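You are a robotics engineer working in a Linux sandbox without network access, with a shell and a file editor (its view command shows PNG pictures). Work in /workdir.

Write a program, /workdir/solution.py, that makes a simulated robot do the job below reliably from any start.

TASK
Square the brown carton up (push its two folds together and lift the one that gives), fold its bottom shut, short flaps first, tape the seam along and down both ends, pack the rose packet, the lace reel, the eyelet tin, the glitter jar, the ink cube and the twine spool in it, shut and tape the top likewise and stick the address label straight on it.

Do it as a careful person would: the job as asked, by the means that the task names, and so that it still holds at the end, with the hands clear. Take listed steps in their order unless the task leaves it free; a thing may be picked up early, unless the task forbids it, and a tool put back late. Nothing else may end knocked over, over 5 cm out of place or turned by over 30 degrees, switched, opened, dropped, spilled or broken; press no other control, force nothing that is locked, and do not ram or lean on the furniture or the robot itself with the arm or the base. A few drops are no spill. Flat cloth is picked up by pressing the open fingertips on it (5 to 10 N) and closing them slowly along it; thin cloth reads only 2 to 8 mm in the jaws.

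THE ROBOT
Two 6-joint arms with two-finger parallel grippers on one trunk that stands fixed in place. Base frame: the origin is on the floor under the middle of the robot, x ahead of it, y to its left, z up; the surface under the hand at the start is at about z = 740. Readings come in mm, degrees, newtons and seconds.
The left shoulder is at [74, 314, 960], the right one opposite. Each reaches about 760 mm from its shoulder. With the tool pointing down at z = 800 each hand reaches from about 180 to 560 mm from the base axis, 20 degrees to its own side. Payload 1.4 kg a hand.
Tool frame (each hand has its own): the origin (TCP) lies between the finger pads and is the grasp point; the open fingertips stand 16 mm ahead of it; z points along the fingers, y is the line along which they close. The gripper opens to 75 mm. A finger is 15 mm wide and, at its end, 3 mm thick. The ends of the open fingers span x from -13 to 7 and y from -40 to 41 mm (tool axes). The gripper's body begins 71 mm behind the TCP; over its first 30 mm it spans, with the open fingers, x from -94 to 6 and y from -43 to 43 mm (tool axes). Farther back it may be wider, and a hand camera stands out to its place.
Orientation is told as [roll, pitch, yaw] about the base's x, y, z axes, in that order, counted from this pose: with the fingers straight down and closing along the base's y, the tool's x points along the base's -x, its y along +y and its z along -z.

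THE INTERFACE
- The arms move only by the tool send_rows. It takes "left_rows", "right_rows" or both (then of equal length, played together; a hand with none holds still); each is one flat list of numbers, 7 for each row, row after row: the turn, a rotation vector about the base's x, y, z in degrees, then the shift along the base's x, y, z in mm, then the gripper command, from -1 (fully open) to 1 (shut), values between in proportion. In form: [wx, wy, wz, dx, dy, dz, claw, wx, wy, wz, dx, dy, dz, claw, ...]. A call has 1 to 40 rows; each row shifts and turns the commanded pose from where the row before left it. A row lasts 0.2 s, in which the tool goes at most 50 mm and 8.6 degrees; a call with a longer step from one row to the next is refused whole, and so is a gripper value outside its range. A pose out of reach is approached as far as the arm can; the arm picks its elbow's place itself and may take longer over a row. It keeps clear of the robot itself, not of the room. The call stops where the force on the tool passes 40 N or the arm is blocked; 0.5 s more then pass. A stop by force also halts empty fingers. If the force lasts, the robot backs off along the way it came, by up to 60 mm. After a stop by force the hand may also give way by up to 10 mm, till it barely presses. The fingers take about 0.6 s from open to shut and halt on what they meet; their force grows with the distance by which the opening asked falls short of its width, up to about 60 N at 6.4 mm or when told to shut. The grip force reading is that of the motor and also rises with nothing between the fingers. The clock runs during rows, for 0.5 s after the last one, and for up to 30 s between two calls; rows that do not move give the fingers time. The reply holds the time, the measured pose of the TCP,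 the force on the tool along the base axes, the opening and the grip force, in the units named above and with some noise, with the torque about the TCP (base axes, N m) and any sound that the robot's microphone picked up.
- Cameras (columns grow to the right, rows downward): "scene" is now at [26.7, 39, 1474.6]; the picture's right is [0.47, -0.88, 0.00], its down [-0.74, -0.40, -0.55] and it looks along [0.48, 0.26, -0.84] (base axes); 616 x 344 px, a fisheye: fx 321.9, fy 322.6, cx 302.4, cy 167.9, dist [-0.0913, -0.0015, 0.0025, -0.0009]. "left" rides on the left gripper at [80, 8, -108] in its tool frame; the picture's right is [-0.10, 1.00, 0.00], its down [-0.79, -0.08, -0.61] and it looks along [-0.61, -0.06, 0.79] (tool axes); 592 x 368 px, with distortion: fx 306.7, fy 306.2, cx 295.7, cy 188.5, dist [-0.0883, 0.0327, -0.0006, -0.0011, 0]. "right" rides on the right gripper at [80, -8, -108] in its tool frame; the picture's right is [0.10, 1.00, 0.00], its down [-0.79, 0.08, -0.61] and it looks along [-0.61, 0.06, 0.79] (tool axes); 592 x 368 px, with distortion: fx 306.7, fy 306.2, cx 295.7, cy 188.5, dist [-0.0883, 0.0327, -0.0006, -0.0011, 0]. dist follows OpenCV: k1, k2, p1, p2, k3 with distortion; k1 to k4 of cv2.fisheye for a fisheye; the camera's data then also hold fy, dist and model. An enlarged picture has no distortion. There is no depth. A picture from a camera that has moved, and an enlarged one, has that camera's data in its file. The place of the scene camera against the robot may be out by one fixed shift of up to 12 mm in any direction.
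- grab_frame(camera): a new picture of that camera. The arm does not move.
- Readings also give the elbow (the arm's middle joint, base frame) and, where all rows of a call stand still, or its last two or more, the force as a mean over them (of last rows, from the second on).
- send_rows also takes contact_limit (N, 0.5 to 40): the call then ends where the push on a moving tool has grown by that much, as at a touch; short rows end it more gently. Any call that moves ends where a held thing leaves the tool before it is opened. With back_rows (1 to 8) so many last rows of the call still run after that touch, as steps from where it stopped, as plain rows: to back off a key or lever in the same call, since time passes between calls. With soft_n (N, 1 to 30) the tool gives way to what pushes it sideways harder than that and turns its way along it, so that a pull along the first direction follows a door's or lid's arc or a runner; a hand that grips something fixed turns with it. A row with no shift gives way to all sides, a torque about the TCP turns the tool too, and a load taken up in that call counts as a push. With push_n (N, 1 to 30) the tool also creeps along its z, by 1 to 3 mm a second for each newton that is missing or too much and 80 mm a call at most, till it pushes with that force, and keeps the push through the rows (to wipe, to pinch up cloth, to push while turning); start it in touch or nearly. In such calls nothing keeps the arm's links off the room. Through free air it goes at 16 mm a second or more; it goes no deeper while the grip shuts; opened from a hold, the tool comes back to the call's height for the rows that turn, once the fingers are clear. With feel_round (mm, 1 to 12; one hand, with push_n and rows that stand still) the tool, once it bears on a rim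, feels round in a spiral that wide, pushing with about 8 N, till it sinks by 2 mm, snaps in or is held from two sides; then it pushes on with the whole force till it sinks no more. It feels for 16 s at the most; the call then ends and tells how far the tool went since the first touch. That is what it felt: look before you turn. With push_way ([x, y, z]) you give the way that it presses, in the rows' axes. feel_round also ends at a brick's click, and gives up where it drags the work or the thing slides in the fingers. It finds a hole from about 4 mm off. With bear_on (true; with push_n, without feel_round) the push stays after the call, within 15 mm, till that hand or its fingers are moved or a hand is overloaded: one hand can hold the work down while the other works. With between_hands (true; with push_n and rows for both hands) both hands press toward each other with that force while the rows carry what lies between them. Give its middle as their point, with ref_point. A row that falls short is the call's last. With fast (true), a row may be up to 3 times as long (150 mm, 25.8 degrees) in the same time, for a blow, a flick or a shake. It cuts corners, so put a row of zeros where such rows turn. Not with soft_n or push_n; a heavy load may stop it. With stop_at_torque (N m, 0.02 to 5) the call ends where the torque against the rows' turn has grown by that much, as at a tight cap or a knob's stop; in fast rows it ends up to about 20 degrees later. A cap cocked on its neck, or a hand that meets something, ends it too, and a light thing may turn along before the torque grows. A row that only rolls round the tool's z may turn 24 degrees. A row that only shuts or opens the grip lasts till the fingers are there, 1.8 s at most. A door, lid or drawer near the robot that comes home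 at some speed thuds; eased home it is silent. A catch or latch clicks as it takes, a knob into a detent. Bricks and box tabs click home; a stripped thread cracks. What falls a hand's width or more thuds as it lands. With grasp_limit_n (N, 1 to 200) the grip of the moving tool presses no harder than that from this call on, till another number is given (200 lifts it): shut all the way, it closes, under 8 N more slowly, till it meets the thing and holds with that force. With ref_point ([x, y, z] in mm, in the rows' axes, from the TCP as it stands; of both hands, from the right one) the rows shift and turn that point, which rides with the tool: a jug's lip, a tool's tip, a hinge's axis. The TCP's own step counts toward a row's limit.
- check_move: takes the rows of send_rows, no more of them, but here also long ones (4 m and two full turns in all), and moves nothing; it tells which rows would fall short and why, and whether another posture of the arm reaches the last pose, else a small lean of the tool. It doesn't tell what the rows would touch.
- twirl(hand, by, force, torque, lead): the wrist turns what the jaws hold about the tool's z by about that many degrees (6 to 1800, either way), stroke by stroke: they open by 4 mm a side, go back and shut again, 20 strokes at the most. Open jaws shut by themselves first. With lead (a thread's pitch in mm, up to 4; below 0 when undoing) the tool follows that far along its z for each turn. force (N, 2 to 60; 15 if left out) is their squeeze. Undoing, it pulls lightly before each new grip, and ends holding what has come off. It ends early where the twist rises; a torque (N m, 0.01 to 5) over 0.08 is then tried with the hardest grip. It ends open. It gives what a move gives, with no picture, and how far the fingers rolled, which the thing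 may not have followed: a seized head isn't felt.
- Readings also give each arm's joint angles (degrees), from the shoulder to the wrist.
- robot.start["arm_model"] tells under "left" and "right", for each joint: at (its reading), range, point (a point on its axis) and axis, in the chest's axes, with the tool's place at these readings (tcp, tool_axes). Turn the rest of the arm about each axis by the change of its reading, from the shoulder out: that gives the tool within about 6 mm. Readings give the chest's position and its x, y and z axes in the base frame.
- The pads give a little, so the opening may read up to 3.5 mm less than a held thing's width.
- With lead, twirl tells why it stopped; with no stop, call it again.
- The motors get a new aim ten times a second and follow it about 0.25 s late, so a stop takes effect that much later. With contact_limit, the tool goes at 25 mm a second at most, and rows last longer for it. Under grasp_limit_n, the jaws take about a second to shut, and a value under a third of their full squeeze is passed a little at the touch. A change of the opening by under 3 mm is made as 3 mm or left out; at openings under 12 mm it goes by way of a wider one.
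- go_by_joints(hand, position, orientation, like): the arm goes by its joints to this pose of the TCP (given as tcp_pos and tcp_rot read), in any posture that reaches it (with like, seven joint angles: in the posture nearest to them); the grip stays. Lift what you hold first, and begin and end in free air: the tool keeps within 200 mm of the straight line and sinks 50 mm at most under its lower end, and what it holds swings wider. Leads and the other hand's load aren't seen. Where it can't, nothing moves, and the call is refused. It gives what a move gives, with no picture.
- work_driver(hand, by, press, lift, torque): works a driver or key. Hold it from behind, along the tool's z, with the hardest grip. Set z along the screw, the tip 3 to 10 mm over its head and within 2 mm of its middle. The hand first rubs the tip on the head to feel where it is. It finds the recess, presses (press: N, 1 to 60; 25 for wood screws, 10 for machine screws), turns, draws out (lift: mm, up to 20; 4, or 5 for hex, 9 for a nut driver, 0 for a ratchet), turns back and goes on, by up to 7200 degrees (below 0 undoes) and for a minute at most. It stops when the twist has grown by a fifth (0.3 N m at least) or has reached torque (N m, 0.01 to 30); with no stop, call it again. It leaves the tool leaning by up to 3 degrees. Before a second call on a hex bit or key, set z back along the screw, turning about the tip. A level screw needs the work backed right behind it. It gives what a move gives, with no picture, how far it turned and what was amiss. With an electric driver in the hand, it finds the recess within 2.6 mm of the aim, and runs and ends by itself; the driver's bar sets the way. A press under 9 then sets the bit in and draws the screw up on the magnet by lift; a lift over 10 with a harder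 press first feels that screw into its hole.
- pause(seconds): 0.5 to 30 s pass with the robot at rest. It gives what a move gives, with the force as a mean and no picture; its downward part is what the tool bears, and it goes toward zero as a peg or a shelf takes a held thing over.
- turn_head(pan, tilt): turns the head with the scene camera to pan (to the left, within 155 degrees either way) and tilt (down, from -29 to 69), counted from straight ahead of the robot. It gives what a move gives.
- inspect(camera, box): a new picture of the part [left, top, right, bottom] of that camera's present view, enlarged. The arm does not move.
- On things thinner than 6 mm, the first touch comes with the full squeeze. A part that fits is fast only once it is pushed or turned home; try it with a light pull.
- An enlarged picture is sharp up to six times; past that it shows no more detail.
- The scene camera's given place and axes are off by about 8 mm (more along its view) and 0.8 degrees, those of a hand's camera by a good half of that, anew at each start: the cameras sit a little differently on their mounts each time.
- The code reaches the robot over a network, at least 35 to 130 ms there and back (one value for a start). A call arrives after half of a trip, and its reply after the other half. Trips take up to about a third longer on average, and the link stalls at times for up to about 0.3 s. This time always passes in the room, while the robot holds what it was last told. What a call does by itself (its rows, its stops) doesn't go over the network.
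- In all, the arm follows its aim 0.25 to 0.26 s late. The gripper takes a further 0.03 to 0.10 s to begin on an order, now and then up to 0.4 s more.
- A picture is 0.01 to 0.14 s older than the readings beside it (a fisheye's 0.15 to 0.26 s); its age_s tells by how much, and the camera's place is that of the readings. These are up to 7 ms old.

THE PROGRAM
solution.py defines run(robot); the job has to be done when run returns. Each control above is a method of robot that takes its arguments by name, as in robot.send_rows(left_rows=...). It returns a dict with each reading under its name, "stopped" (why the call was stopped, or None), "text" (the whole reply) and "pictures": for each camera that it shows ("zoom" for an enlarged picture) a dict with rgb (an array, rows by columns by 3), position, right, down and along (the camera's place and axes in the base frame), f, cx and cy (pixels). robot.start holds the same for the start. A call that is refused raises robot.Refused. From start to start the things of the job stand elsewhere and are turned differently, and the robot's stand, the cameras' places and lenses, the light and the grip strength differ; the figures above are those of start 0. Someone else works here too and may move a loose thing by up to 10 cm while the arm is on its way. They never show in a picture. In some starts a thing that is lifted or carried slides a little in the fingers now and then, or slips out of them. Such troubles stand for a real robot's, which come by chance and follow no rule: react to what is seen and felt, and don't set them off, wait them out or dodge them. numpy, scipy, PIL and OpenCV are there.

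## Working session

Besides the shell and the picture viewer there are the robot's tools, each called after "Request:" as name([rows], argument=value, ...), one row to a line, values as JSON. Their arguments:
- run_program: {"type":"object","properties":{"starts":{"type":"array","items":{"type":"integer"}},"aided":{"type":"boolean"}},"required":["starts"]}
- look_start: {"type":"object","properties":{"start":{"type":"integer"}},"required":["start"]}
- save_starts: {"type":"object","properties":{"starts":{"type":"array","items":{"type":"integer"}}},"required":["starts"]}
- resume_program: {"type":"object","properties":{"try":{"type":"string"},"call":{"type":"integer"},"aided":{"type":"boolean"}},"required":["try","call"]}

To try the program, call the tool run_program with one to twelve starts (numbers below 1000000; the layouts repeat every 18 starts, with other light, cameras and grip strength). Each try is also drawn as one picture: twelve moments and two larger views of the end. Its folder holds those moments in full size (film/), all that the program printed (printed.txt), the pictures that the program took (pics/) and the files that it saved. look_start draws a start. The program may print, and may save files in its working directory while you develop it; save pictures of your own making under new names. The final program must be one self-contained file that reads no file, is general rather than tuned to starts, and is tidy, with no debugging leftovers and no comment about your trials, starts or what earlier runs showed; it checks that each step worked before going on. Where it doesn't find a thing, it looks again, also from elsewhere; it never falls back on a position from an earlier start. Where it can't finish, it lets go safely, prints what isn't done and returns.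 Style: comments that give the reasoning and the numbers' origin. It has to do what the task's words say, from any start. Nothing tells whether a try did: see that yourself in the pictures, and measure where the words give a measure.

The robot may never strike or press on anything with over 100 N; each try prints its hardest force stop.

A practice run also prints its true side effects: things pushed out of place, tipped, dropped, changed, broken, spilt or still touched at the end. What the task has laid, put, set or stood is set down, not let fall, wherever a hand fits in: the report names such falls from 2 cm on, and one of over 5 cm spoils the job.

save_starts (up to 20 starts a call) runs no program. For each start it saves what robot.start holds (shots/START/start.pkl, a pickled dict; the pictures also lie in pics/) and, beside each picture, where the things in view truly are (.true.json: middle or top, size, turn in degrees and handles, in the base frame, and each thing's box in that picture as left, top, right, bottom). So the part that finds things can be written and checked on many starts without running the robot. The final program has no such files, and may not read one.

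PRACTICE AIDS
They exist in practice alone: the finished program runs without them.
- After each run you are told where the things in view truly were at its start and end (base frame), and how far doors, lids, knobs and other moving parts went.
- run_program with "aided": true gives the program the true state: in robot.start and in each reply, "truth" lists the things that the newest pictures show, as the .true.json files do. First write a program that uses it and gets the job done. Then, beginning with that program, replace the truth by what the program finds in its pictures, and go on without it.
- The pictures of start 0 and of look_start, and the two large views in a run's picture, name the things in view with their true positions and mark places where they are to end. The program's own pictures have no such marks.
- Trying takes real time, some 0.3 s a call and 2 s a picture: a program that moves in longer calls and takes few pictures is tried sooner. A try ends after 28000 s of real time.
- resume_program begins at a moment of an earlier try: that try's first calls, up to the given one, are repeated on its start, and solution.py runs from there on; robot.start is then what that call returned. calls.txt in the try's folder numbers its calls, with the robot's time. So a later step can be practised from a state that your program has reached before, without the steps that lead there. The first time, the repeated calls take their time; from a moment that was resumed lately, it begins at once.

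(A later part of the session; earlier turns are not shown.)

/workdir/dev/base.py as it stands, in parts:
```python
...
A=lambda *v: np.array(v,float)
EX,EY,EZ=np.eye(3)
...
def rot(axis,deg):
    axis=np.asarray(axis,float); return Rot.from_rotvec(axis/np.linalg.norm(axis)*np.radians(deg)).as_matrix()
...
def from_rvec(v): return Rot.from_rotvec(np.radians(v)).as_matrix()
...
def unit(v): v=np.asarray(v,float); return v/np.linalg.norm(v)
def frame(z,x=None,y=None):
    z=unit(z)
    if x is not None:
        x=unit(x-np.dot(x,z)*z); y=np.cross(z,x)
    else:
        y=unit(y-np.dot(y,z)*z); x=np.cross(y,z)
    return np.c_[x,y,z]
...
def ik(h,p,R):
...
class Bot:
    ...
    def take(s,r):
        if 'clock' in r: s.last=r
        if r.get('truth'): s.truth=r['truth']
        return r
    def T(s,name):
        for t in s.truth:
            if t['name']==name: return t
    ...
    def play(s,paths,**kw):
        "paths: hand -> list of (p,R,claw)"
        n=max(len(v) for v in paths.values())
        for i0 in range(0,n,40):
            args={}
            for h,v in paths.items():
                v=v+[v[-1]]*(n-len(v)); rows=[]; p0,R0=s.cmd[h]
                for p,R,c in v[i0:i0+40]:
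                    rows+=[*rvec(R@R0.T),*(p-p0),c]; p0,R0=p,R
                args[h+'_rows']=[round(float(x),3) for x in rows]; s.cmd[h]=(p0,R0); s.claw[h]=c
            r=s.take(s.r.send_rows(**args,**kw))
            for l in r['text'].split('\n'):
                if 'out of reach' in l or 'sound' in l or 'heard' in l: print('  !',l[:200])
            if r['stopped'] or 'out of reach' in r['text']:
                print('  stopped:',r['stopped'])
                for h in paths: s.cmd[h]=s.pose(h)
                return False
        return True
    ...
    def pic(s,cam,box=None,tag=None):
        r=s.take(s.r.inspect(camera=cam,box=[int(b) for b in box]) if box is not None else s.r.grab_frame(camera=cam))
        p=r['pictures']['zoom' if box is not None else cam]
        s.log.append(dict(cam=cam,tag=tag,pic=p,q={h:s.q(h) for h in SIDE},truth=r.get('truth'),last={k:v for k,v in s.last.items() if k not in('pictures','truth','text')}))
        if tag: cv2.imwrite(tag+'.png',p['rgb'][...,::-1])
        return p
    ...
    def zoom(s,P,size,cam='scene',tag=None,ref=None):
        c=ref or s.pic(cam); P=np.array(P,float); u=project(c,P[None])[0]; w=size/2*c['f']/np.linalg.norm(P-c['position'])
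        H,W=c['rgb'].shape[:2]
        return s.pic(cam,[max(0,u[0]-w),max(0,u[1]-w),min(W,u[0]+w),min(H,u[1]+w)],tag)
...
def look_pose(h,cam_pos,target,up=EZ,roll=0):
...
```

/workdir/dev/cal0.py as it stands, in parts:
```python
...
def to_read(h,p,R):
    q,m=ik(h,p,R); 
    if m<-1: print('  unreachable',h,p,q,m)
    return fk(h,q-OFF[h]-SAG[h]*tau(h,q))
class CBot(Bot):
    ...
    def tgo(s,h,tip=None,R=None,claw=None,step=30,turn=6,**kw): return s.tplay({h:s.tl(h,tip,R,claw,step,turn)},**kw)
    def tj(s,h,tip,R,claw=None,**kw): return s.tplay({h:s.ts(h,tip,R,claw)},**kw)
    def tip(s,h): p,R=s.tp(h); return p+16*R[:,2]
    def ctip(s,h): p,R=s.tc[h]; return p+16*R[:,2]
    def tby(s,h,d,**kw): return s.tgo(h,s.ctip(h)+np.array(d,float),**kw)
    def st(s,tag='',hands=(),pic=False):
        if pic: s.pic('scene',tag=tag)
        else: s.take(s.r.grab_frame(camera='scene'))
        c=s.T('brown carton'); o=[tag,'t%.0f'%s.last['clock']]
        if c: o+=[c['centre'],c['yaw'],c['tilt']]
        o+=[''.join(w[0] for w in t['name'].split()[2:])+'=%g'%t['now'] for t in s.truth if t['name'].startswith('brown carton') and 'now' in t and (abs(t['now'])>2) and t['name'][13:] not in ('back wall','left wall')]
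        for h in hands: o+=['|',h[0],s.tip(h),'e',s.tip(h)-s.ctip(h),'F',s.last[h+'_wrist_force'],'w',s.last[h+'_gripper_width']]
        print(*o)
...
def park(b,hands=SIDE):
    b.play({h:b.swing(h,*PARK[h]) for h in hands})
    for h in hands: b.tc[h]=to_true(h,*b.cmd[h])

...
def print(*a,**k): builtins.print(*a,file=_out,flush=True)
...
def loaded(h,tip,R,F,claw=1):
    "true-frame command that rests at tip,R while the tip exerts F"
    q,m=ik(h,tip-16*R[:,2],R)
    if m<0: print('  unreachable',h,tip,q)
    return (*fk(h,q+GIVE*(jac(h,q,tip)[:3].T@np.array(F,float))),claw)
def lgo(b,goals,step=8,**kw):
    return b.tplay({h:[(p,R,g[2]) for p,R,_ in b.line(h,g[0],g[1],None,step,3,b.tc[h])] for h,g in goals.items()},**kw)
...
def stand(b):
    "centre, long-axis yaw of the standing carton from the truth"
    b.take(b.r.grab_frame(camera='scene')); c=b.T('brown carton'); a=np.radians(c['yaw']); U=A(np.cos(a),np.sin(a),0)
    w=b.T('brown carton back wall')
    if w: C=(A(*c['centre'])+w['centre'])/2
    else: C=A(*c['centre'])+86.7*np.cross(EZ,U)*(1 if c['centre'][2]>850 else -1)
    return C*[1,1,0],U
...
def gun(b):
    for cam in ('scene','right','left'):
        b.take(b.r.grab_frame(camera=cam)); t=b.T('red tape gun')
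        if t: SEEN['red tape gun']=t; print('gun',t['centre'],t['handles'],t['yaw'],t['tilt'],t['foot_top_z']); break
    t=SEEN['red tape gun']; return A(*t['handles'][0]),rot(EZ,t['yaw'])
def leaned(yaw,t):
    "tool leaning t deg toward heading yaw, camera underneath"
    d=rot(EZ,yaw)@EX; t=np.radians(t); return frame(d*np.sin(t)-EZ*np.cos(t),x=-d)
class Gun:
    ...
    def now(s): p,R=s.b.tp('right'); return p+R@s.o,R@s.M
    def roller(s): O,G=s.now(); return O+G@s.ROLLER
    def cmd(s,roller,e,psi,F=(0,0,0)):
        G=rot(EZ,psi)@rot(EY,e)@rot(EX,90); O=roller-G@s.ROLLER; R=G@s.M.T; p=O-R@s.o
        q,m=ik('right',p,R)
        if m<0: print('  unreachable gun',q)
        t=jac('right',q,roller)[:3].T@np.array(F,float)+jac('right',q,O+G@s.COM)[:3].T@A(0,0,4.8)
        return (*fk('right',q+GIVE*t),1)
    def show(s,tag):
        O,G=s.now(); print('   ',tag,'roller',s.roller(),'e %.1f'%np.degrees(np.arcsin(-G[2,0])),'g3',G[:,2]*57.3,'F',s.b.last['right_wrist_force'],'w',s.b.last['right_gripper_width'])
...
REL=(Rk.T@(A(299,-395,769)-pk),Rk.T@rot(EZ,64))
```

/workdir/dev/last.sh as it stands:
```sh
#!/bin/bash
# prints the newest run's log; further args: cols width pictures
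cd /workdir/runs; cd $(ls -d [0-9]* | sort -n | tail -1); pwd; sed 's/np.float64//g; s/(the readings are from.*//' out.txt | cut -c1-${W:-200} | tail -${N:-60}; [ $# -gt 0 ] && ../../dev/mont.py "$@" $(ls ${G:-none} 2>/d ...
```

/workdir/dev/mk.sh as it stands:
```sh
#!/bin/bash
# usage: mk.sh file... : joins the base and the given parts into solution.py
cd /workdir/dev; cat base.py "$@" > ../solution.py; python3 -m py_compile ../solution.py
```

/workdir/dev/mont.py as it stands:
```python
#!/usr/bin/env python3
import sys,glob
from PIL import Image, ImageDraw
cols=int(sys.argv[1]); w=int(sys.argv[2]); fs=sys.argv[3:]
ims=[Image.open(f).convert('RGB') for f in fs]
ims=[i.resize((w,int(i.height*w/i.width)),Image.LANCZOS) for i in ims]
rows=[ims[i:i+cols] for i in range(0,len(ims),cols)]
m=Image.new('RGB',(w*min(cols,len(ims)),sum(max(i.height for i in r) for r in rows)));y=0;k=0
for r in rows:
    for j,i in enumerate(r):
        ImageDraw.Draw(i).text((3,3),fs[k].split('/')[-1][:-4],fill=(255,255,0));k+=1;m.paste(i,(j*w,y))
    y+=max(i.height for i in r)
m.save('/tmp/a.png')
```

```bash
cd /workdir; N=50 W=200 G='a.png b.png c.png d.png e.png f.png g.png h55.png h70.png i.png j.png k.png' dev/last.sh 4 400
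```

```text
/workdir/runs/038_start0
[394.5 -13.5   0. ] [ 1. -0.  0.]
    start roller [444.4 -23.6 937.5] e 73.8 g3 [ -2.2 -57.2   3.5] F [3.6, 0.9, -0.4] w 21.8
  ! heard: snap, rip
up t343 [390.0, -101.0, 876.0] -1.0 90 lbf=98.3 fbf=89.8 bbf=90.5
a t346 [390.0, -101.0, 876.0] -1.0 90 bbf=89 lbf=98.3 fbf=88.4 | l [376.8  45.3 961. ] e [ 1.2  0.4 -4. ] F [-4.9, 0.6, -1.8] w 38.8
a2 t350 [390.0, -102.0, 876.0] -1.0 90 bbf=88.9 lbf=98.3 fbf=88.4 rbf=98.8 | l [379.2  44.1 927.9] e [  0.9 -12.4  13. ] F [1.6, 1.2, 11.1] w 0.0
  ! heard: rip, rip
    20 12.5 60 roller [407.1 -17.6 940.3] e 61.8 g3 [ -2.6 -57.2   2.3] F [3.4, 0.8, 2.4] w 21.8
b t354 [390.0, -102.0, 876.0] -1.0 90 bbf=88.9 lbf=98.3 fbf=88.3 rbf=98.8
  ! heard: rip, rip, rip, rip
    -60 12.5 48 roller [330.3 -14.  941.5] e 49.3 g3 [ -2.3 -57.2   1.7] F [1.9, 1.4, 3.2] w 21.8
c t360 [390.0, -102.0, 876.0] -1.0 90 bbf=88.9 lbf=98.3 fbf=88.4 rbf=98.8 rw=87.7
  ! heard: rip, rip
    -115 12.5 40 roller [280.7 -13.  944.4] e 40.0 g3 [ -3.  -57.2   1.6] F [0.1, 1.6, 1.8] w 21.8
d t364 [390.0, -102.0, 876.0] -1.0 90 bbf=88.9 lbf=98.3 fbf=88.4 rbf=98.8
    -126 12 40 roller [259.1 -19.5 928.1] e 42.9 g3 [ -2.4 -57.2   3.3] F [1.0, 0.6, -4.8] w 21.8
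    -134 7 40 roller [263.1 -24.  932.3] e 40.2 g3 [ -3.3 -57.1   3.4] F [0.7, 0.5, -2.1] w 21.8
e t367 [390.0, -102.0, 876.0] -1.0 90 bbf=88.9 lbf=98.3 fbf=88.4 rbf=98.8
  ! heard: rip
    -136 -5 40 roller [265.8 -22.1 925.9] e 39.6 g3 [ -3.7 -57.1   2.4] F [-1.5, 1.3, -2.2] w 21.8
f t368 [390.0, -102.0, 876.0] -1.0 90 bbf=88.9 lbf=98.3 fbf=88.4
    -136 -50 40 roller [268.3  11.2 919. ] e 36.5 g3 [ -1.3 -57.2  -3.5] F [-8.3, -3.0, 8.2] w 21.8
g t372 [390.0, -102.0, 876.0] -1.0 90 bbf=88.9 lbf=98.3 fbf=88.3
    -136 -50 48 roller [269.6  17.4 920.4] e 44.9 g3 [ -1.4 -57.1  -4.6] F [-6.9, -3.3, 3.4] w 21.8
h48 t375 [390.0, -102.0, 876.0] -1.0 90 bbf=88.9 lbf=98.3 fbf=88.3
    -136 -50 55 roller [270.2  21.3 920.3] e 51.7 g3 [ -0.8 -57.1  -5. ] F [-7.8, -1.6, 5.9] w 21.8
h55 t378 [390.0, -101.0, 876.0] -1.0 90 bbf=88.9 lbf=98.3 fbf=88.3
    -136 -50 62 roller [271.   24.3 919.9] e 58.5 g3 [ -0.5 -57.1  -4.9] F [-8.8, -2.6, 5.9] w 21.8
h62 t380 [390.0, -101.0, 876.0] -1.0 90 bbf=88.9 lbf=98.3 fbf=88.3
    -136 -50 70 roller [271.3  25.9 920.3] e 66.0 g3 [  0.3 -57.1  -5.1] F [-8.6, -1.2, 8.2] w 21.8
h70 t383 [390.0, -101.0, 876.0] -1.0 90 bbf=88.9 lbf=98.3 fbf=88.3
    -150 -50 70 roller [268.7  26.7 923.9] e 64.3 g3 [  0.2 -57.1  -5.2] F [-1.4, 3.6, 5.9] w 21.8
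i t386 [390.0, -102.0, 876.0] -1.0 90 bbf=88.9 lbf=98.3 fbf=88.3
    -170 -30 70 roller [227.2 -17.  902.2] e 69.8 g3 [ -2.1 -57.2   3. ] F [1.2, -0.2, -5.0] w 21.8
j t388 [390.0, -102.0, 876.0] -1.0 90 bbf=88.9 lbf=98.3 fbf=88.3
    -170 40 70 roller [227.1 -16.8 972.7] e 69.6 g3 [ -2.  -57.2   2.8] F [-0.6, -1.0, -7.3] w 21.8
k t391 [390.0, -102.0, 876.0] -1.0 90 bbf=88.9 lbf=98.3 fbf=88.3
```

View /tmp/a.png

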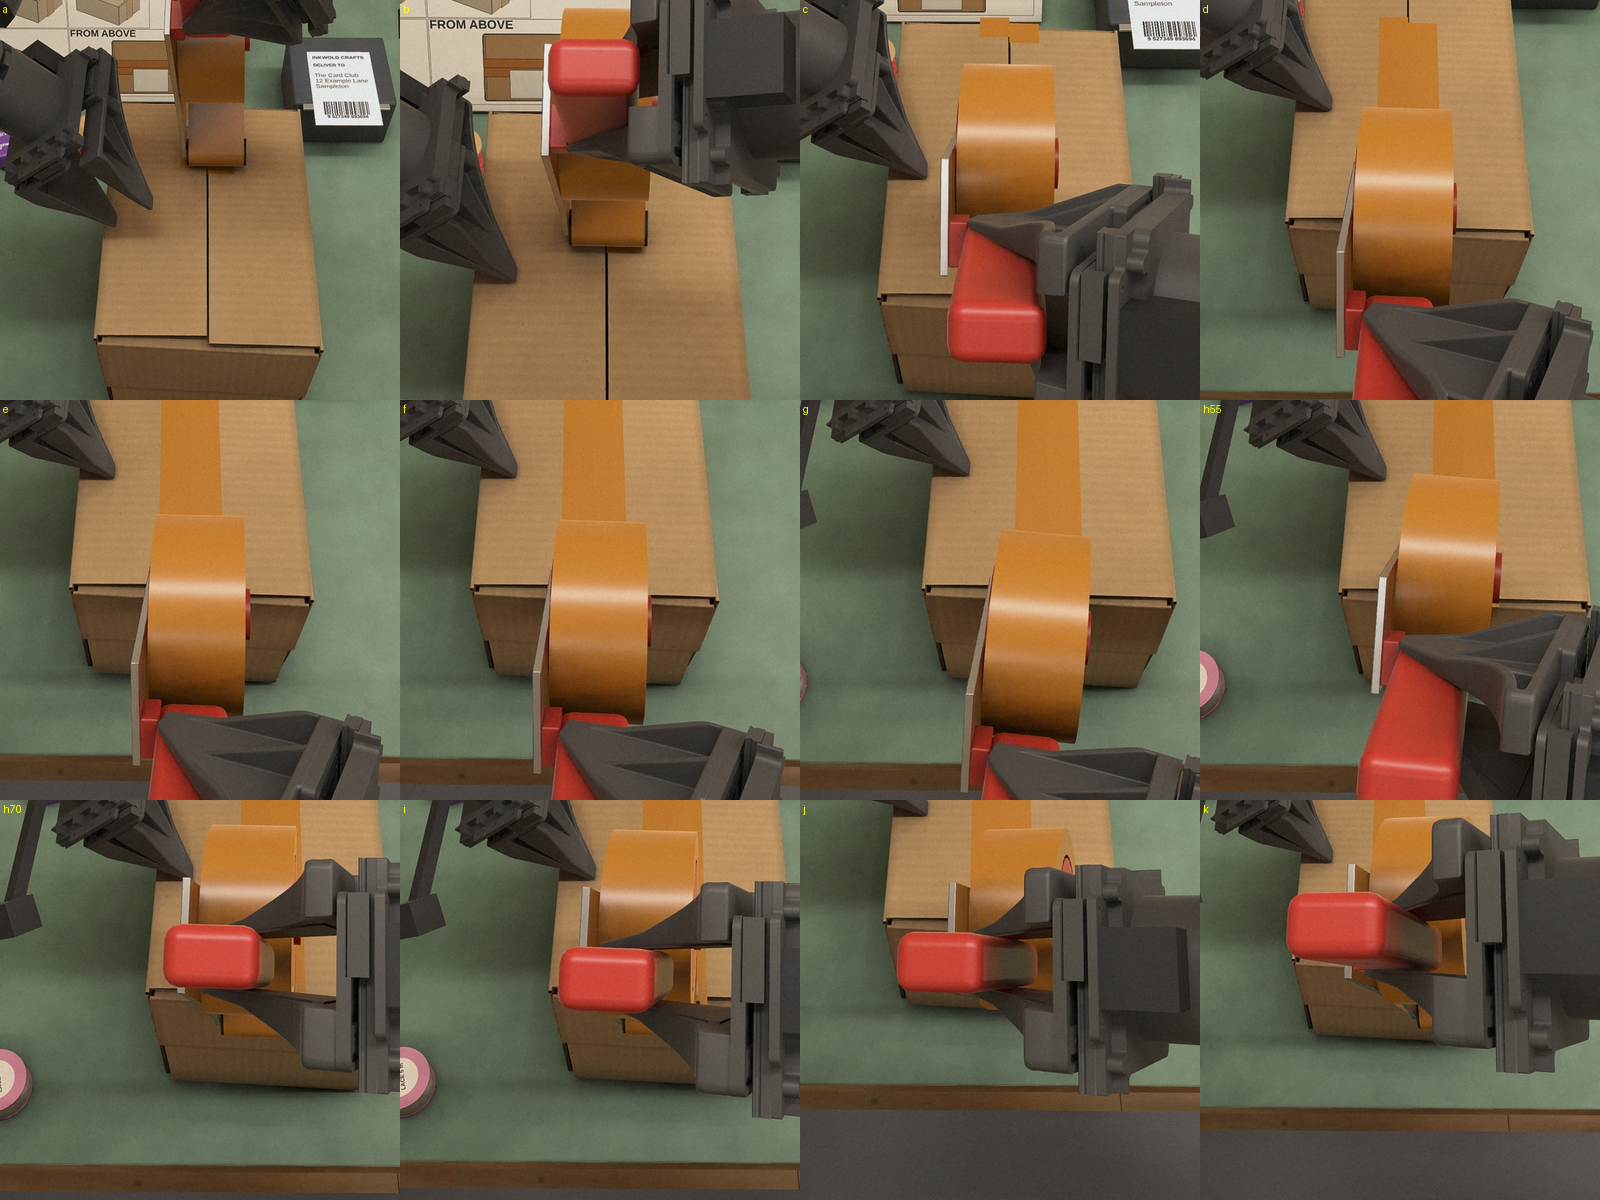

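```bash
cd /workdir; tail -1 runs/038_start0/calls.txt; cat > dev/e21.py <<'E'
def run(robot):
    b=CBot(robot); C,U=stand(b); ref=b.pic('scene'); g=Gun(b,REL); g.show('start'); gun(b); print(g.now())
    b.tby('left',[0,0,25],step=6); b.tby('left',[0,100,60]); b.st('a')
    for k,(c,t) in enumerate(((A(260,190,1060),g.roller()+[0,0,60]),)):
        p,R=look_pose('left',c,t); b.tj('left',p+16*R[:,2],R); b.pic('left',tag=f'g{k}'); gun(b)
    park(b,['left'])
    p,R,_=g.cmd(A(400,-250,900),45,20); b.tgo('right',b.ctip('right')+[0,-100,0]); b.tj('right',p+16*R[:,2],R)
    b.st('b'); b.zoom(C+EZ*900,380,tag='b',ref=ref)
    for k,(c,t) in enumerate(((A(600,110,1010),A(518,-14,900)),)):
        p,R=look_pose('left',c,t); print(ik('left',p,R)); b.tj('left',p+16*R[:,2],R); b.pic('left',tag=f'c{k}')
E
dev/mk.sh cal0.py e21.py
```

```text
337 390.8 s inspect
```

Request:
resume_program(try="038_start0", call=337, aided=true)

```text
start 0: the program ran to its end; ended at 412 s after 16 calls; force stops 0; side effects: order gun is still touched; picture: runs/039_start0/film.png
truly, at the start (base frame, mm): brown carton middle [405.0, 35.0, 742.0], turned -90.0 degrees; rose packet middle [387.0, 220.0, 757.0], turned 75.0 degrees; brown carton inside top [360.0, 35.0, 828.0], turned -90.0 degrees; lace reel middle [267.0, 219.0, 753.0], turned 16.0 degrees; eyelet tin middle [332.0, 386.0, 753.0], turned 11.0 degrees; glitter jar middle [620.0, 325.0, 759.0], turned 45.0 degrees; ink cube middle [603.0, 218.0, 752.0], turned 109.0 degrees; twine spool middle [607.0, 117.0, 759.0], turned -140.0 degrees; address label middle [640.0, -180.0, 815.0], turned -90.0 degrees; brown carton back bottom flap middle [311.0, -135.0, 752.0], turned to 0.0 degrees (shut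 90.0, open 0.0); brown carton front bottom flap middle [311.0, 35.0, 742.0], turned to 0.0 degrees (shut 90.0, open 0.0); brown carton left bottom flap middle [315.0, 70.0, 749.0], turned to 0.0 degrees (shut 90.0, open 0.0); brown carton back wall middle [405.0, -135.0, 752.0], turned to 178.0 degrees (shut 90.0, open 0.0); brown carton left wall middle [405.0, 70.0, 749.0], turned to 2.0 degrees (shut 90.0, open 0.0); brown carton back top flap middle [499.0, -135.0, 752.0], turned to 0.0 degrees (shut 90.0, open 0.0); second stapler arm middle [417.0, 485.0, 781.0], turned to -0.0 degrees (shut 0.0, open 9.0)
truly, at the end (base frame, mm): brown carton middle [390.0, -98.0, 876.0], turned -1.0 degrees; rose packet middle [364.0, 318.0, 757.0], turned 100.0 degrees; brown carton inside top [391.0, -12.0, 921.0], turned -1.0 degrees; lace reel middle [267.0, 219.0, 753.0], turned 16.0 degrees; eyelet tin middle [332.0, 386.0, 753.0], turned 11.0 degrees; glitter jar middle [620.0, 325.0, 759.0], turned 45.0 degrees; ink cube middle [603.0, 218.0, 752.0], turned 109.0 degrees; twine spool middle [607.0, 117.0, 759.0], turned -140.0 degrees; address label middle [640.0, -180.0, 815.0], turned -90.0 degrees; red tape gun middle [173.0, -133.0, 1104.0], turned 142.0 degrees; second stapler arm middle [417.0, 485.0, 781.0], turned to -0.0 degrees (shut 0.0, open 9.0); brown carton left bottom flap middle [315.0, -12.0, 917.0], turned to 98.2 degrees (shut 90.0, open 0.0); brown carton front bottom flap middle [391.0, -55.0, 928.0], turned to 88.3 degrees (shut 90.0, open 0.0); brown carton left wall middle [273.0, -10.0, 876.0], turned to 87.7 degrees (shut 90.0, open 0.0); stapler middle [415.0, 485.0, 756.0], turned -5.0 degrees; brown carton back bottom flap middle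 [398.0, 32.0, 928.0], turned to 88.9 degrees (shut 90.0, open 0.0)
truly, parts that move: brown carton back bottom flap turns from 90 (shut) to 0 (open) degrees: 0 at the start, 0 to 90.5 on the way, 88.9 at the end; brown carton front bottom flap turns from 90 (shut) to 0 (open) degrees: 0 at the start, 0 to 90.4 on the way, 88.3 at the end; brown carton left bottom flap turns from 90 (shut) to 0 (open) degrees: 0 at the start, 0 to 98.3 on the way, 98.2 at the end; brown carton back wall turns from 90 (shut) to 0 (open) degrees: 178 at the start, 92.3 to 178 on the way, 92.3 at the end; brown carton left wall turns from 90 (shut) to 0 (open) degrees: 2 at the start, 2 to 87.7 on the way, 87.7 at the end; brown carton back top flap turns from 90 (shut) to 0 (open) degrees: 0 at the start, -0.3 to 1.6 on the way, 1.6 at the end; second stapler arm turns from 0 (shut) to 9 (open) degrees: -0 at the start, -0 to -0 on the way, -0 at the end; brown carton left top flap turns from 90 (shut) to 0 (open) degrees: -0 at the start, -0 to -0 on the way, -0 at the end
```

```bash
cd /workdir; N=50 W=200 G='g0.png b.png c0.png' dev/last.sh 2 800
```

```text
/workdir/runs/039_start0
  unreachable right [ 228.7 -161.9 1103.6] [ -2.6 -12.7 106.6  95.6  44.4  60.6] -7.6108131207894445
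  unreachable right [ 233.9 -165.  1103.5] [ -4.1 -11.6 106.5  97.2  44.1  64.6] -9.201547210559852
  unreachable right [ 239.3 -168.5 1103.2] [ -5.5 -10.4 106.4  98.8  43.9  68.6] -10.792854527137791
  unreachable right [ 244.7 -172.3 1102.7] [ -7.   -9.3 106.3 100.4  43.7  72.6] -12.38476306176102
  unreachable right [ 250.2 -176.5 1101.9] [ -8.4  -8.2 106.2 102.   43.5  76.6] -13.977298317252092
  unreachable right [ 255.6 -181.  1100.9] [ -9.9  -7.  106.1 103.6  43.3  80.6] -15.570483886796197
  unreachable right [ 260.8 -185.9 1099.6] [-11.3  -5.9 106.  105.2  43.1  84.6] -17.164342043970848
  unreachable right [ 265.9 -191.1 1098.1] [-12.8  -4.7 105.9 106.8  42.9  88.6] -18.75889433402783
  unreachable right [ 270.7 -196.6 1096.4] [-14.3  -3.6 105.8 108.4  42.7  92.6] -20.35416215641918
  unreachable right [ 275.2 -202.4 1094.4] [-15.7  -2.5 105.7 110.   42.4  96.6] -21.950167328708048
  unreachable right [ 279.4 -208.5 1092.2] [-17.2  -1.3 105.6 111.5  42.2 100.6] -23.546932622279158
  unreachable right [ 283.2 -214.7 1089.9] [-18.6  -0.2 105.5 113.1  42.  104.6] -25.14448226068241
  unreachable right [ 286.6 -221.2 1087.4] [-20.1   0.9 105.4 114.7  41.8 108.6] -26.74284237198806
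  unreachable right [ 289.5 -227.8 1084.9] [-21.5   2.1 105.3 116.3  41.6 112.6] -28.342041387203693
  unreachable right [ 292.  -234.6 1082.3] [-23.    3.2 105.2 117.9  41.4 116.6] -29.942110377581983
  unreachable right [ 293.9 -241.4 1079.6] [-24.4   4.3 105.1 119.5  41.2 120.6] -31.54308332454042
  unreachable right [ 295.4 -248.2 1077. ] [-25.9   5.5 105.  121.1  40.9 124.6] -33.144997316890255
  unreachable right [ 296.4 -255.1 1074.5] [-27.3   6.6 104.9 122.7  40.7 128.7] -34.74789267112544
  unreachable right [ 296.9 -261.9 1072.1] [-28.8   7.7 104.8 124.4  40.5 132.7] -36.35181297165188
  unreachable right [ 296.9 -268.7 1069.8] [-30.2   8.9 104.7 126.   40.3 136.7] -37.95680502899387
  unreachable right [ 296.5 -275.4 1067.8] [-31.7  10.  104.6 127.6  40.1 140.7] -39.56291875522601
  unreachable right [ 295.6 -282.  1066. ] [-33.2  11.2 104.5 129.2  39.9 144.7] -41.17020695709169
  unreachable right [ 294.4 -288.4 1064.5] [-34.6  12.3 104.4 130.8  39.6 148.7] -42.778725048483494
  ! right hand out of reach, approached as far as the arm can: row 23 (row 23: joint 4 at its end (1 is at the shoulder); short by 6.0 mm and 7.0 degrees)
  stopped: None
b t409 [390.0, -98.0, 876.0] -1.0 90 lbf=98.2 fbf=88.3 bbf=88.9
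(array([ 27.3,  77.9,  13.8, 124.7,  68. , -56.8]), (-97.97153084550109))
  unreachable left [539.1  21.5 928.9] [ 27.3  77.9  13.8 124.7  68.  -56.8] -97.97153084550109
  unreachable left [365.2 111.2 892.6] [ 27.3  77.3  14.6 125.5  68.3 -55.9] -37.50334014352566
  unreachable left [ 285.2  518.2 1045.4] [-45.   17.2  69.   89.6  84.9 -13. ] -1.5779636747019623
  unreachable left [ 305.1  505.2 1040.2] [-41.   20.6  65.9  91.5  84.  -15.5] -3.526998957901583
  unreachable left [ 324.1  490.3 1034.4] [-37.   23.9  62.8  93.5  83.  -17.9] -5.476125787666405
  unreachable left [ 342.   473.5 1028.1] [-33.   27.3  59.8  95.4  82.1 -20.3] -7.425392727875874
  unreachable left [ 358.5  455.1 1021.3] [-28.9  30.7  56.7  97.4  81.1 -22.8] -9.374847738753076
  unreachable left [ 373.6  434.9 1014.1] [-24.9  34.1  53.6  99.3  80.2 -25.2] -11.324538129449877
  unreachable left [ 387.   413.3 1006.3] [-20.9  37.4  50.6 101.3  79.3 -27.6] -13.2745105125518
  unreachable left [398.5 390.2 998.1] [-16.9  40.8  47.5 103.2  78.3 -30.1] -15.224810760091842
  unreachable left [407.9 366.  989.5] [-12.9  44.2  44.4 105.2  77.4 -32.5] -17.17548396065264
  unreachable left [415.2 340.8 980.5] [ -8.9  47.6  41.4 107.1  76.4 -34.9] -19.126574377164815
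  unreachable left [420.1 314.8 971.2] [ -4.9  50.9  38.3 109.1  75.5 -37.3] -21.07812540501935
  unreachable left [422.5 288.2 961.5] [ -0.8  54.3  35.2 111.   74.6 -39.8] -23.03017953014151
  unreachable left [422.5 261.4 951.5] [  3.2  57.7  32.2 113.   73.6 -42.2] -24.98277828669849
  unreachable left [419.9 234.5 941.3] [  7.2  61.1  29.1 114.9  72.7 -44.6] -26.935962214150095
  unreachable left [414.7 207.9 930.8] [ 11.2  64.4  26.  116.9  71.7 -47.1] -28.88977081338794
  unreachable left [406.9 181.7 920.2] [ 15.2  67.8  23.  118.8  70.8 -49.5] -30.844242501751097
  unreachable left [396.6 156.4 909.5] [ 19.2  71.2  19.9 120.8  69.9 -51.9] -32.79941456674578
  unreachable left [383.9 132.1 898.6] [ 23.2  74.5  16.8 122.8  68.9 -54.4] -34.755323118351654
  unreachable left [368.8 109.2 887.8] [ 27.3  77.9  13.8 124.7  68.  -56.8] -36.709416267717174
  ! left hand out of reach, approached as far as the arm can: row 8 (row 8: joint 4 at its end (1 is at the shoulder); short by 12.0 mm and 3.0 degrees)
  stopped: None
```

View /tmp/a.png

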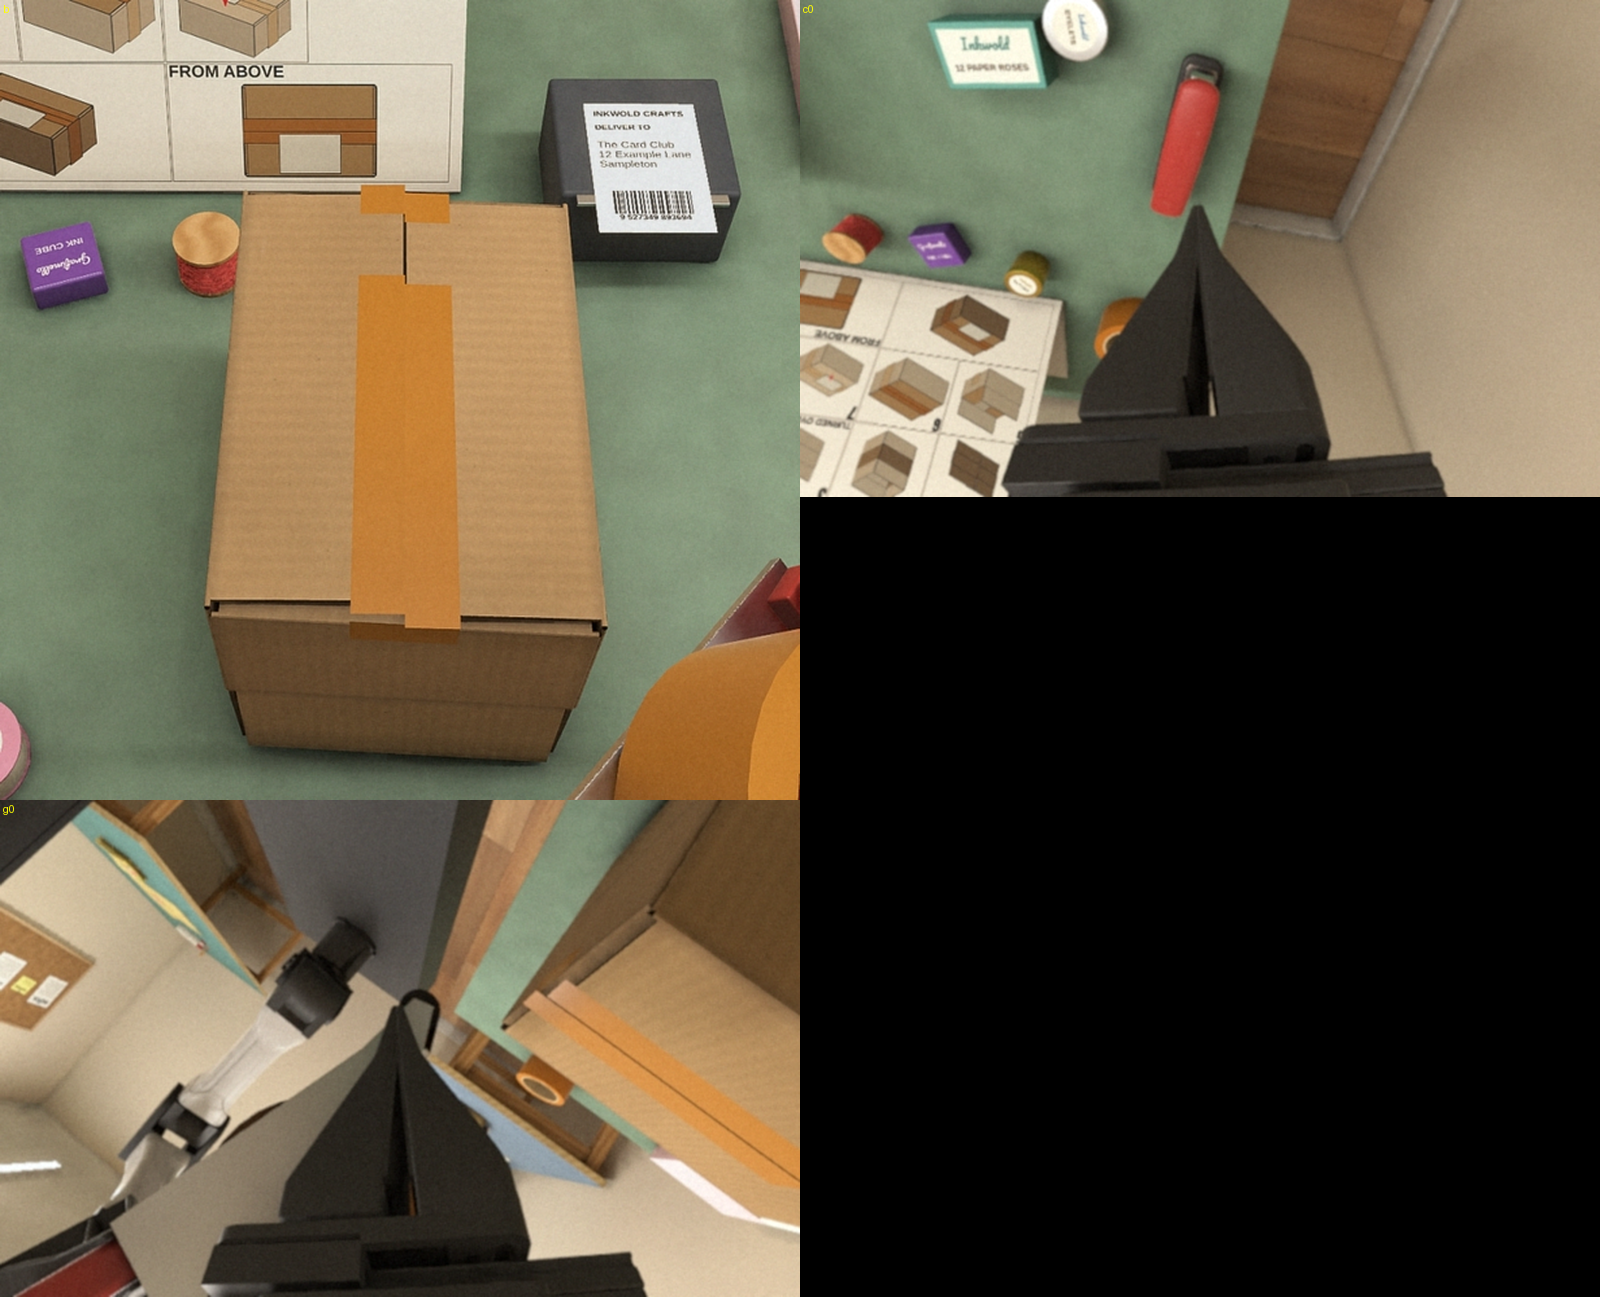

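```bash
cd /workdir; grep -v unreach runs/039_start0/out.txt | cut -c1-200; sed -i "s/if m<-1: print('  unreachable',h,p,q,m)/if m<-1 and time.time()-WARN[0]>1: print('  unreachable',h,p,q,m); WARN[0]=time.time()/; s/^OFF=/WARN=[0]\nOFF=/" dev/cal0.py
python3 - <<'E'
exec(open('/workdir/dev/base.py').read())
for yaw in (50,63,75):
  for t in (10,25,40):
    R=frame(rot(EY,-t)@-EZ,x=rot(EZ,yaw)@EX); p=A(545,130,880); q,m=ik('left',p,R); c=p+R@A(80,8,-108); al=R@A(-.61,-.06,.79)
    print(yaw,t,q,round(m),c,np.degrees(np.arccos(al@unit(A(518,-14,900)-c))))
E
```

```text
    start roller [227.3 -16.9 972.9] e 69.6 g3 [ -2.  -57.2   2.8] F [-0.1, -0.6, -6.5] w 21.8
gun [218.0, -17.0, 1126.0] [[171.0, 6.0, 1205.0]] -36.0 77 [958.0, 1294.0]
(array([ 178. ,   -3.8, 1203.6]), array([[ 0.3,  0.9, -0. ],
       [-0.1, -0. , -1. ],
       [-0.9,  0.3,  0. ]]))
  ! heard: snap
a t394 [390.0, -98.0, 876.0] -1.0 90 bbf=88.9 lbf=98.2 fbf=88.3
gun [218.0, -17.0, 1126.0] [[171.0, 6.0, 1205.0]] -36.0 77 [958.0, 1294.0]
  ! right hand out of reach, approached as far as the arm can: row 23 (row 23: joint 4 at its end (1 is at the shoulder); short by 6.0 mm and 7.0 degrees)
  stopped: None
b t409 [390.0, -98.0, 876.0] -1.0 90 lbf=98.2 fbf=88.3 bbf=88.9
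(array([ 27.3,  77.9,  13.8, 124.7,  68. , -56.8]), np.float64(-97.97153084550109))
  ! left hand out of reach, approached as far as the arm can: row 8 (row 8: joint 4 at its end (1 is at the shoulder); short by 12.0 mm and 3.0 degrees)
  stopped: None
50 10 [  25.4   46.8   63.6   60.6   94.3 -104.5] 14 [582.5 186.6 996.3] 35.91968715910996
50 25 [  27.7   36.1   87.5   34.   101.3 -101.8] 16 [ 549.   188.8 1001. ] 37.01256178236388
50 40 [ 29.9  31.4 104.3   8.3 108.7 -99. ] 19 [513.9 193.  994.9] 37.36514433352257
63 10 [ 25.6  49.6  58.2  63.2  94.3 -91.4] 19 [568.6 197.9 993.8] 33.62304311504644
63 25 [ 27.8  37.8  83.9  36.  101.4 -89.2] 29 [536.3 199.3 995.1] 34.79637928688503
63 40 [ 30.   32.2 101.7  10.1 108.7 -87.5] 31 [503.6 201.6 986.2] 35.40203207223813
75 10 [ 25.5  52.5  52.6  65.9  94.3 -79.6] 15 [554.  205.3 991.2] 32.32903711943365
75 25 [ 27.7  39.3  80.5  37.8 101.3 -78.2] 40 [523.5 205.9 989.1] 33.52507531680511
75 40 [ 29.9  32.8  99.5  11.7 108.7 -77.9] 40 [493.9 206.8 978.1] 34.27975229782199
```

```bash
cd /workdir; python3 - <<'E'
s=open('dev/base.py').read()
s=s.replace("""        if 'clock' in r: s.last=r
""","""        if 'clock' in r: s.last=r
        for l in r.get('text','').split('\\n'):
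            if 'heard' in l: print('  !',l[:200])
""").replace("if 'out of reach' in l or 'sound' in l or 'heard' in l:","if 'out of reach' in l:")
open('dev/base.py','w').write(s)
E
cat >> dev/cal0.py <<'E'
class Stroke:
    def __init__(s,b,rel,C,U,top):
        s.b=b; s.g=Gun(b,rel); s.C=C+top*EZ; s.U=U; s.N=np.cross(EZ,U); s.psi=np.degrees(np.arctan2(U[1],U[0])); s.dn=0; s.w=np.zeros(3); s.ref=b.pic('scene')
    def P(s,a,z): return s.C+a*s.U+z*EZ
    def to(s,a,z,e,F=(0,0),tag=None,step=6,gain=.6,tilt=0):
        b=s.b; r=s.P(a,z); p,R,_=s.g.cmd(r,e,s.psi,F[0]*s.U+F[1]*EZ); M=from_rvec(s.w+tilt*s.U)
        lgo(b,{'right':(r+M@(p-r)+s.dn*s.N,M@R,1)},step=step)
        O,G=s.g.now(); d=s.g.roller()-s.C; err=np.degrees(np.cross(G[:,2],-s.N))+tilt*s.U; s.w+=gain*err; s.dn-=gain*(d@s.N)
        print('   %6.1f %5.1f %2d %-9s-> s %6.1f z %5.1f n %4.1f e %4.1f'%(a,z,e,F,d@s.U,d[2],d@s.N,np.degrees(np.arcsin(-G[2,0]))),'tilt',err[[0,2]],'F',b.last['right_wrist_force'])
        if tag: b.zoom(s.g.roller()+[0,0,10],260,tag=tag,ref=s.ref)
def far_look(b,C,z,tag):
    R=frame(rot(EY,-20)@-EZ,x=rot(EZ,63)@EX); b.tj('left',A(C[0]+150,170,1000),R,-1); b.tgo('left',A(C[0]+200,C[1]+150,z),R); b.pic('left',tag=tag); b.tgo('left',A(C[0]+150,170,1000))
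E
cat > dev/e22.py <<'E'
def run(robot):
    b=CBot(robot); C,U=stand(b); U=U*np.sign(U[0]); S=Stroke(b,REL,C+4*U,U,926); g=S.g; to=S.to; N=S.N
    b.tby('right',[0,0,120])
    p,R,_=g.cmd(S.P(110,40)-N*130,66,S.psi); b.tj('right',p+16*R[:,2],R)
    to(125,50,72,step=20); to(160,15,72,step=15); to(155,-50,75,step=12); to(150,-50,75); gun(b); print(g.now()[0])
    to(136,-50,75,(-3,0),step=3)
    for z in (-40,-30,-20,-10): to(136,z,75,(-3,0),step=3)
    to(136,0,75,(-1.5,0),step=3); to(134,10,73,(0,-1),step=3); to(123.5,12.5,72,(0,-4),step=3)
    for s in (110,95,80,65,50): to(s,12.5,72,(0,-4),step=4)
    gun(b); print(g.now()[0])
    RL=leaned(-35,35)
    b.tgo('left',b.tip('left')+[0,0,5],RL,step=6); b.tby('left',[0,0,20]); b.st('up')
    R=frame(-N*np.sin(.75)-EZ*np.cos(.75),x=-U)
    b.tgo('left',C+58*N-20*U+EZ*965,R,1); b.zoom(C+EZ*930,330,tag='a',ref=S.ref)
    b.tgo('left',C+58*N-20*U+EZ*932,step=6); lgo(b,{'left':loaded('left',C+58*N-20*U+EZ*930,R,A(0,0,-10))},step=3); b.st('a2',['left'])
    for s,e in ((20,62),(-20,55),(-60,48),(-100,42),(-118,40)): to(s,12.5,e,(0,-4),step=5)
    to(-135,10,40,(0,-1),step=3); to(-141,-8,40,(0,0),step=3); to(-136,-10,40,(3,0),'c',3)
    for z in (-20,-30,-40,-55): to(-136,z,40,(3,0),step=3)
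    gun(b); print(g.now()[0])
    for e in (48,55,62,70): to(-136,-55,e,(3,0),step=3)
    to(-150,-55,70,step=3); to(-170,-30,70,step=5);to(-170,40,70,step=10); b.take(robot.pause(seconds=2))
    b.tby('left',[0,0,25],step=6); b.tby('left',[0,100,60]); b.st('e')
    p,R,_=g.cmd(A(400,-230,900),20,30); b.tgo('right',b.ctip('right')+[0,-60,0]); b.tj('right',p+16*R[:,2],R)
    b.zoom(C+EZ*900,380,tag='f',ref=S.ref); far_look(b,C,880,'g')
E
dev/mk.sh cal0.py e22.py
```

```text
(no output)
```

Request:
resume_program(try="035_start0", call=253, aided=true)

```text
start 0: the program ran to its end; ended at 419 s after 63 calls; force stops 0; side effects: order gun is still touched; picture: runs/040_start0/film.png
truly, at the start (base frame, mm): brown carton middle [405.0, 35.0, 742.0], turned -90.0 degrees; rose packet middle [387.0, 220.0, 757.0], turned 75.0 degrees; brown carton inside top [360.0, 35.0, 828.0], turned -90.0 degrees; lace reel middle [267.0, 219.0, 753.0], turned 16.0 degrees; eyelet tin middle [332.0, 386.0, 753.0], turned 11.0 degrees; glitter jar middle [620.0, 325.0, 759.0], turned 45.0 degrees; ink cube middle [603.0, 218.0, 752.0], turned 109.0 degrees; twine spool middle [607.0, 117.0, 759.0], turned -140.0 degrees; address label middle [640.0, -180.0, 815.0], turned -90.0 degrees; brown carton back bottom flap middle [311.0, -135.0, 752.0], turned to 0.0 degrees (shut 90.0, open 0.0); brown carton front bottom flap middle [311.0, 35.0, 742.0], turned to 0.0 degrees (shut 90.0, open 0.0); brown carton left bottom flap middle [315.0, 70.0, 749.0], turned to 0.0 degrees (shut 90.0, open 0.0); brown carton back wall middle [405.0, -135.0, 752.0], turned to 178.0 degrees (shut 90.0, open 0.0); brown carton left wall middle [405.0, 70.0, 749.0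], turned to 2.0 degrees (shut 90.0, open 0.0); brown carton back top flap middle [499.0, -135.0, 752.0], turned to 0.0 degrees (shut 90.0, open 0.0); second stapler arm middle [417.0, 485.0, 781.0], turned to -0.0 degrees (shut 0.0, open 9.0)
truly, at the end (base frame, mm): brown carton middle [399.0, -112.0, 876.0], turned -1.0 degrees; rose packet middle [364.0, 318.0, 757.0], turned 100.0 degrees; brown carton inside top [400.0, -25.0, 921.0], turned -1.0 degrees; lace reel middle [267.0, 219.0, 753.0], turned 16.0 degrees; eyelet tin middle [332.0, 386.0, 753.0], turned 11.0 degrees; glitter jar middle [620.0, 325.0, 759.0], turned 45.0 degrees; ink cube middle [603.0, 218.0, 752.0], turned 109.0 degrees; twine spool middle [607.0, 117.0, 759.0], turned -140.0 degrees; address label middle [640.0, -180.0, 815.0], turned -90.0 degrees; red tape gun middle [222.0, -171.0, 1013.0], turned 103.0 degrees; brown carton front bottom flap middle [400.0, -77.0, 953.0], turned to 53.5 degrees (shut 90.0, open 0.0); brown carton back bottom flap middle [397.0, 27.0, 953.0], turned to 53.6 degrees (shut 90.0, open 0.0); brown carton back wall middle [397.0, 62.0, 876.0], turned to 88.8 degrees (shut 90.0, open 0.0); brown carton left bottom flap middle [319.0, -23.0, 917.0], turned to 98.3 degrees (shut 90.0, open 0.0); brown carton left wall middle [276.0, -24.0, 876.0], turned to 91.2 degrees (shut 90.0, open 0.0); brown carton right bottom flap middle [477.0, -27.0, 917.0], turned to 98.8 degrees (shut 90.0, open 0.0)
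truly, parts that move: brown carton back bottom flap turns from 90 (shut) to 0 (open) degrees: 0 at the start, 0 to 90.5 on the way, 53.6 at the end; brown carton front bottom flap turns from 90 (shut) to 0 (open) degrees: 0 at the start, 0 to 90.5 on the way, 53.5 at the end; brown carton left bottom flap turns from 90 (shut) to 0 (open) degrees: 0 at the start, 0 to 98.3 on the way, 98.3 at the end; brown carton back wall turns from 90 (shut) to 0 (open) degrees: 178 at the start, 88.8 to 178 on the way, 88.8 at the end; brown carton left wall turns from 90 (shut) to 0 (open) degrees: 2 at the start, 2 to 91.2 on the way, 91.2 at the end; brown carton back top flap turns from 90 (shut) to 0 (open) degrees: 0 at the start, -5.7 to 2.8 on the way, -1.4 at the end; second stapler arm turns from 0 (shut) to 9 (open) degrees: -0 at the start, -0 to -0 on the way, -0 at the end; brown carton left top flap turns from 90 (shut) to 0 (open) degrees: -0 at the start, -0 to -0 on the way, -0 at the end
```

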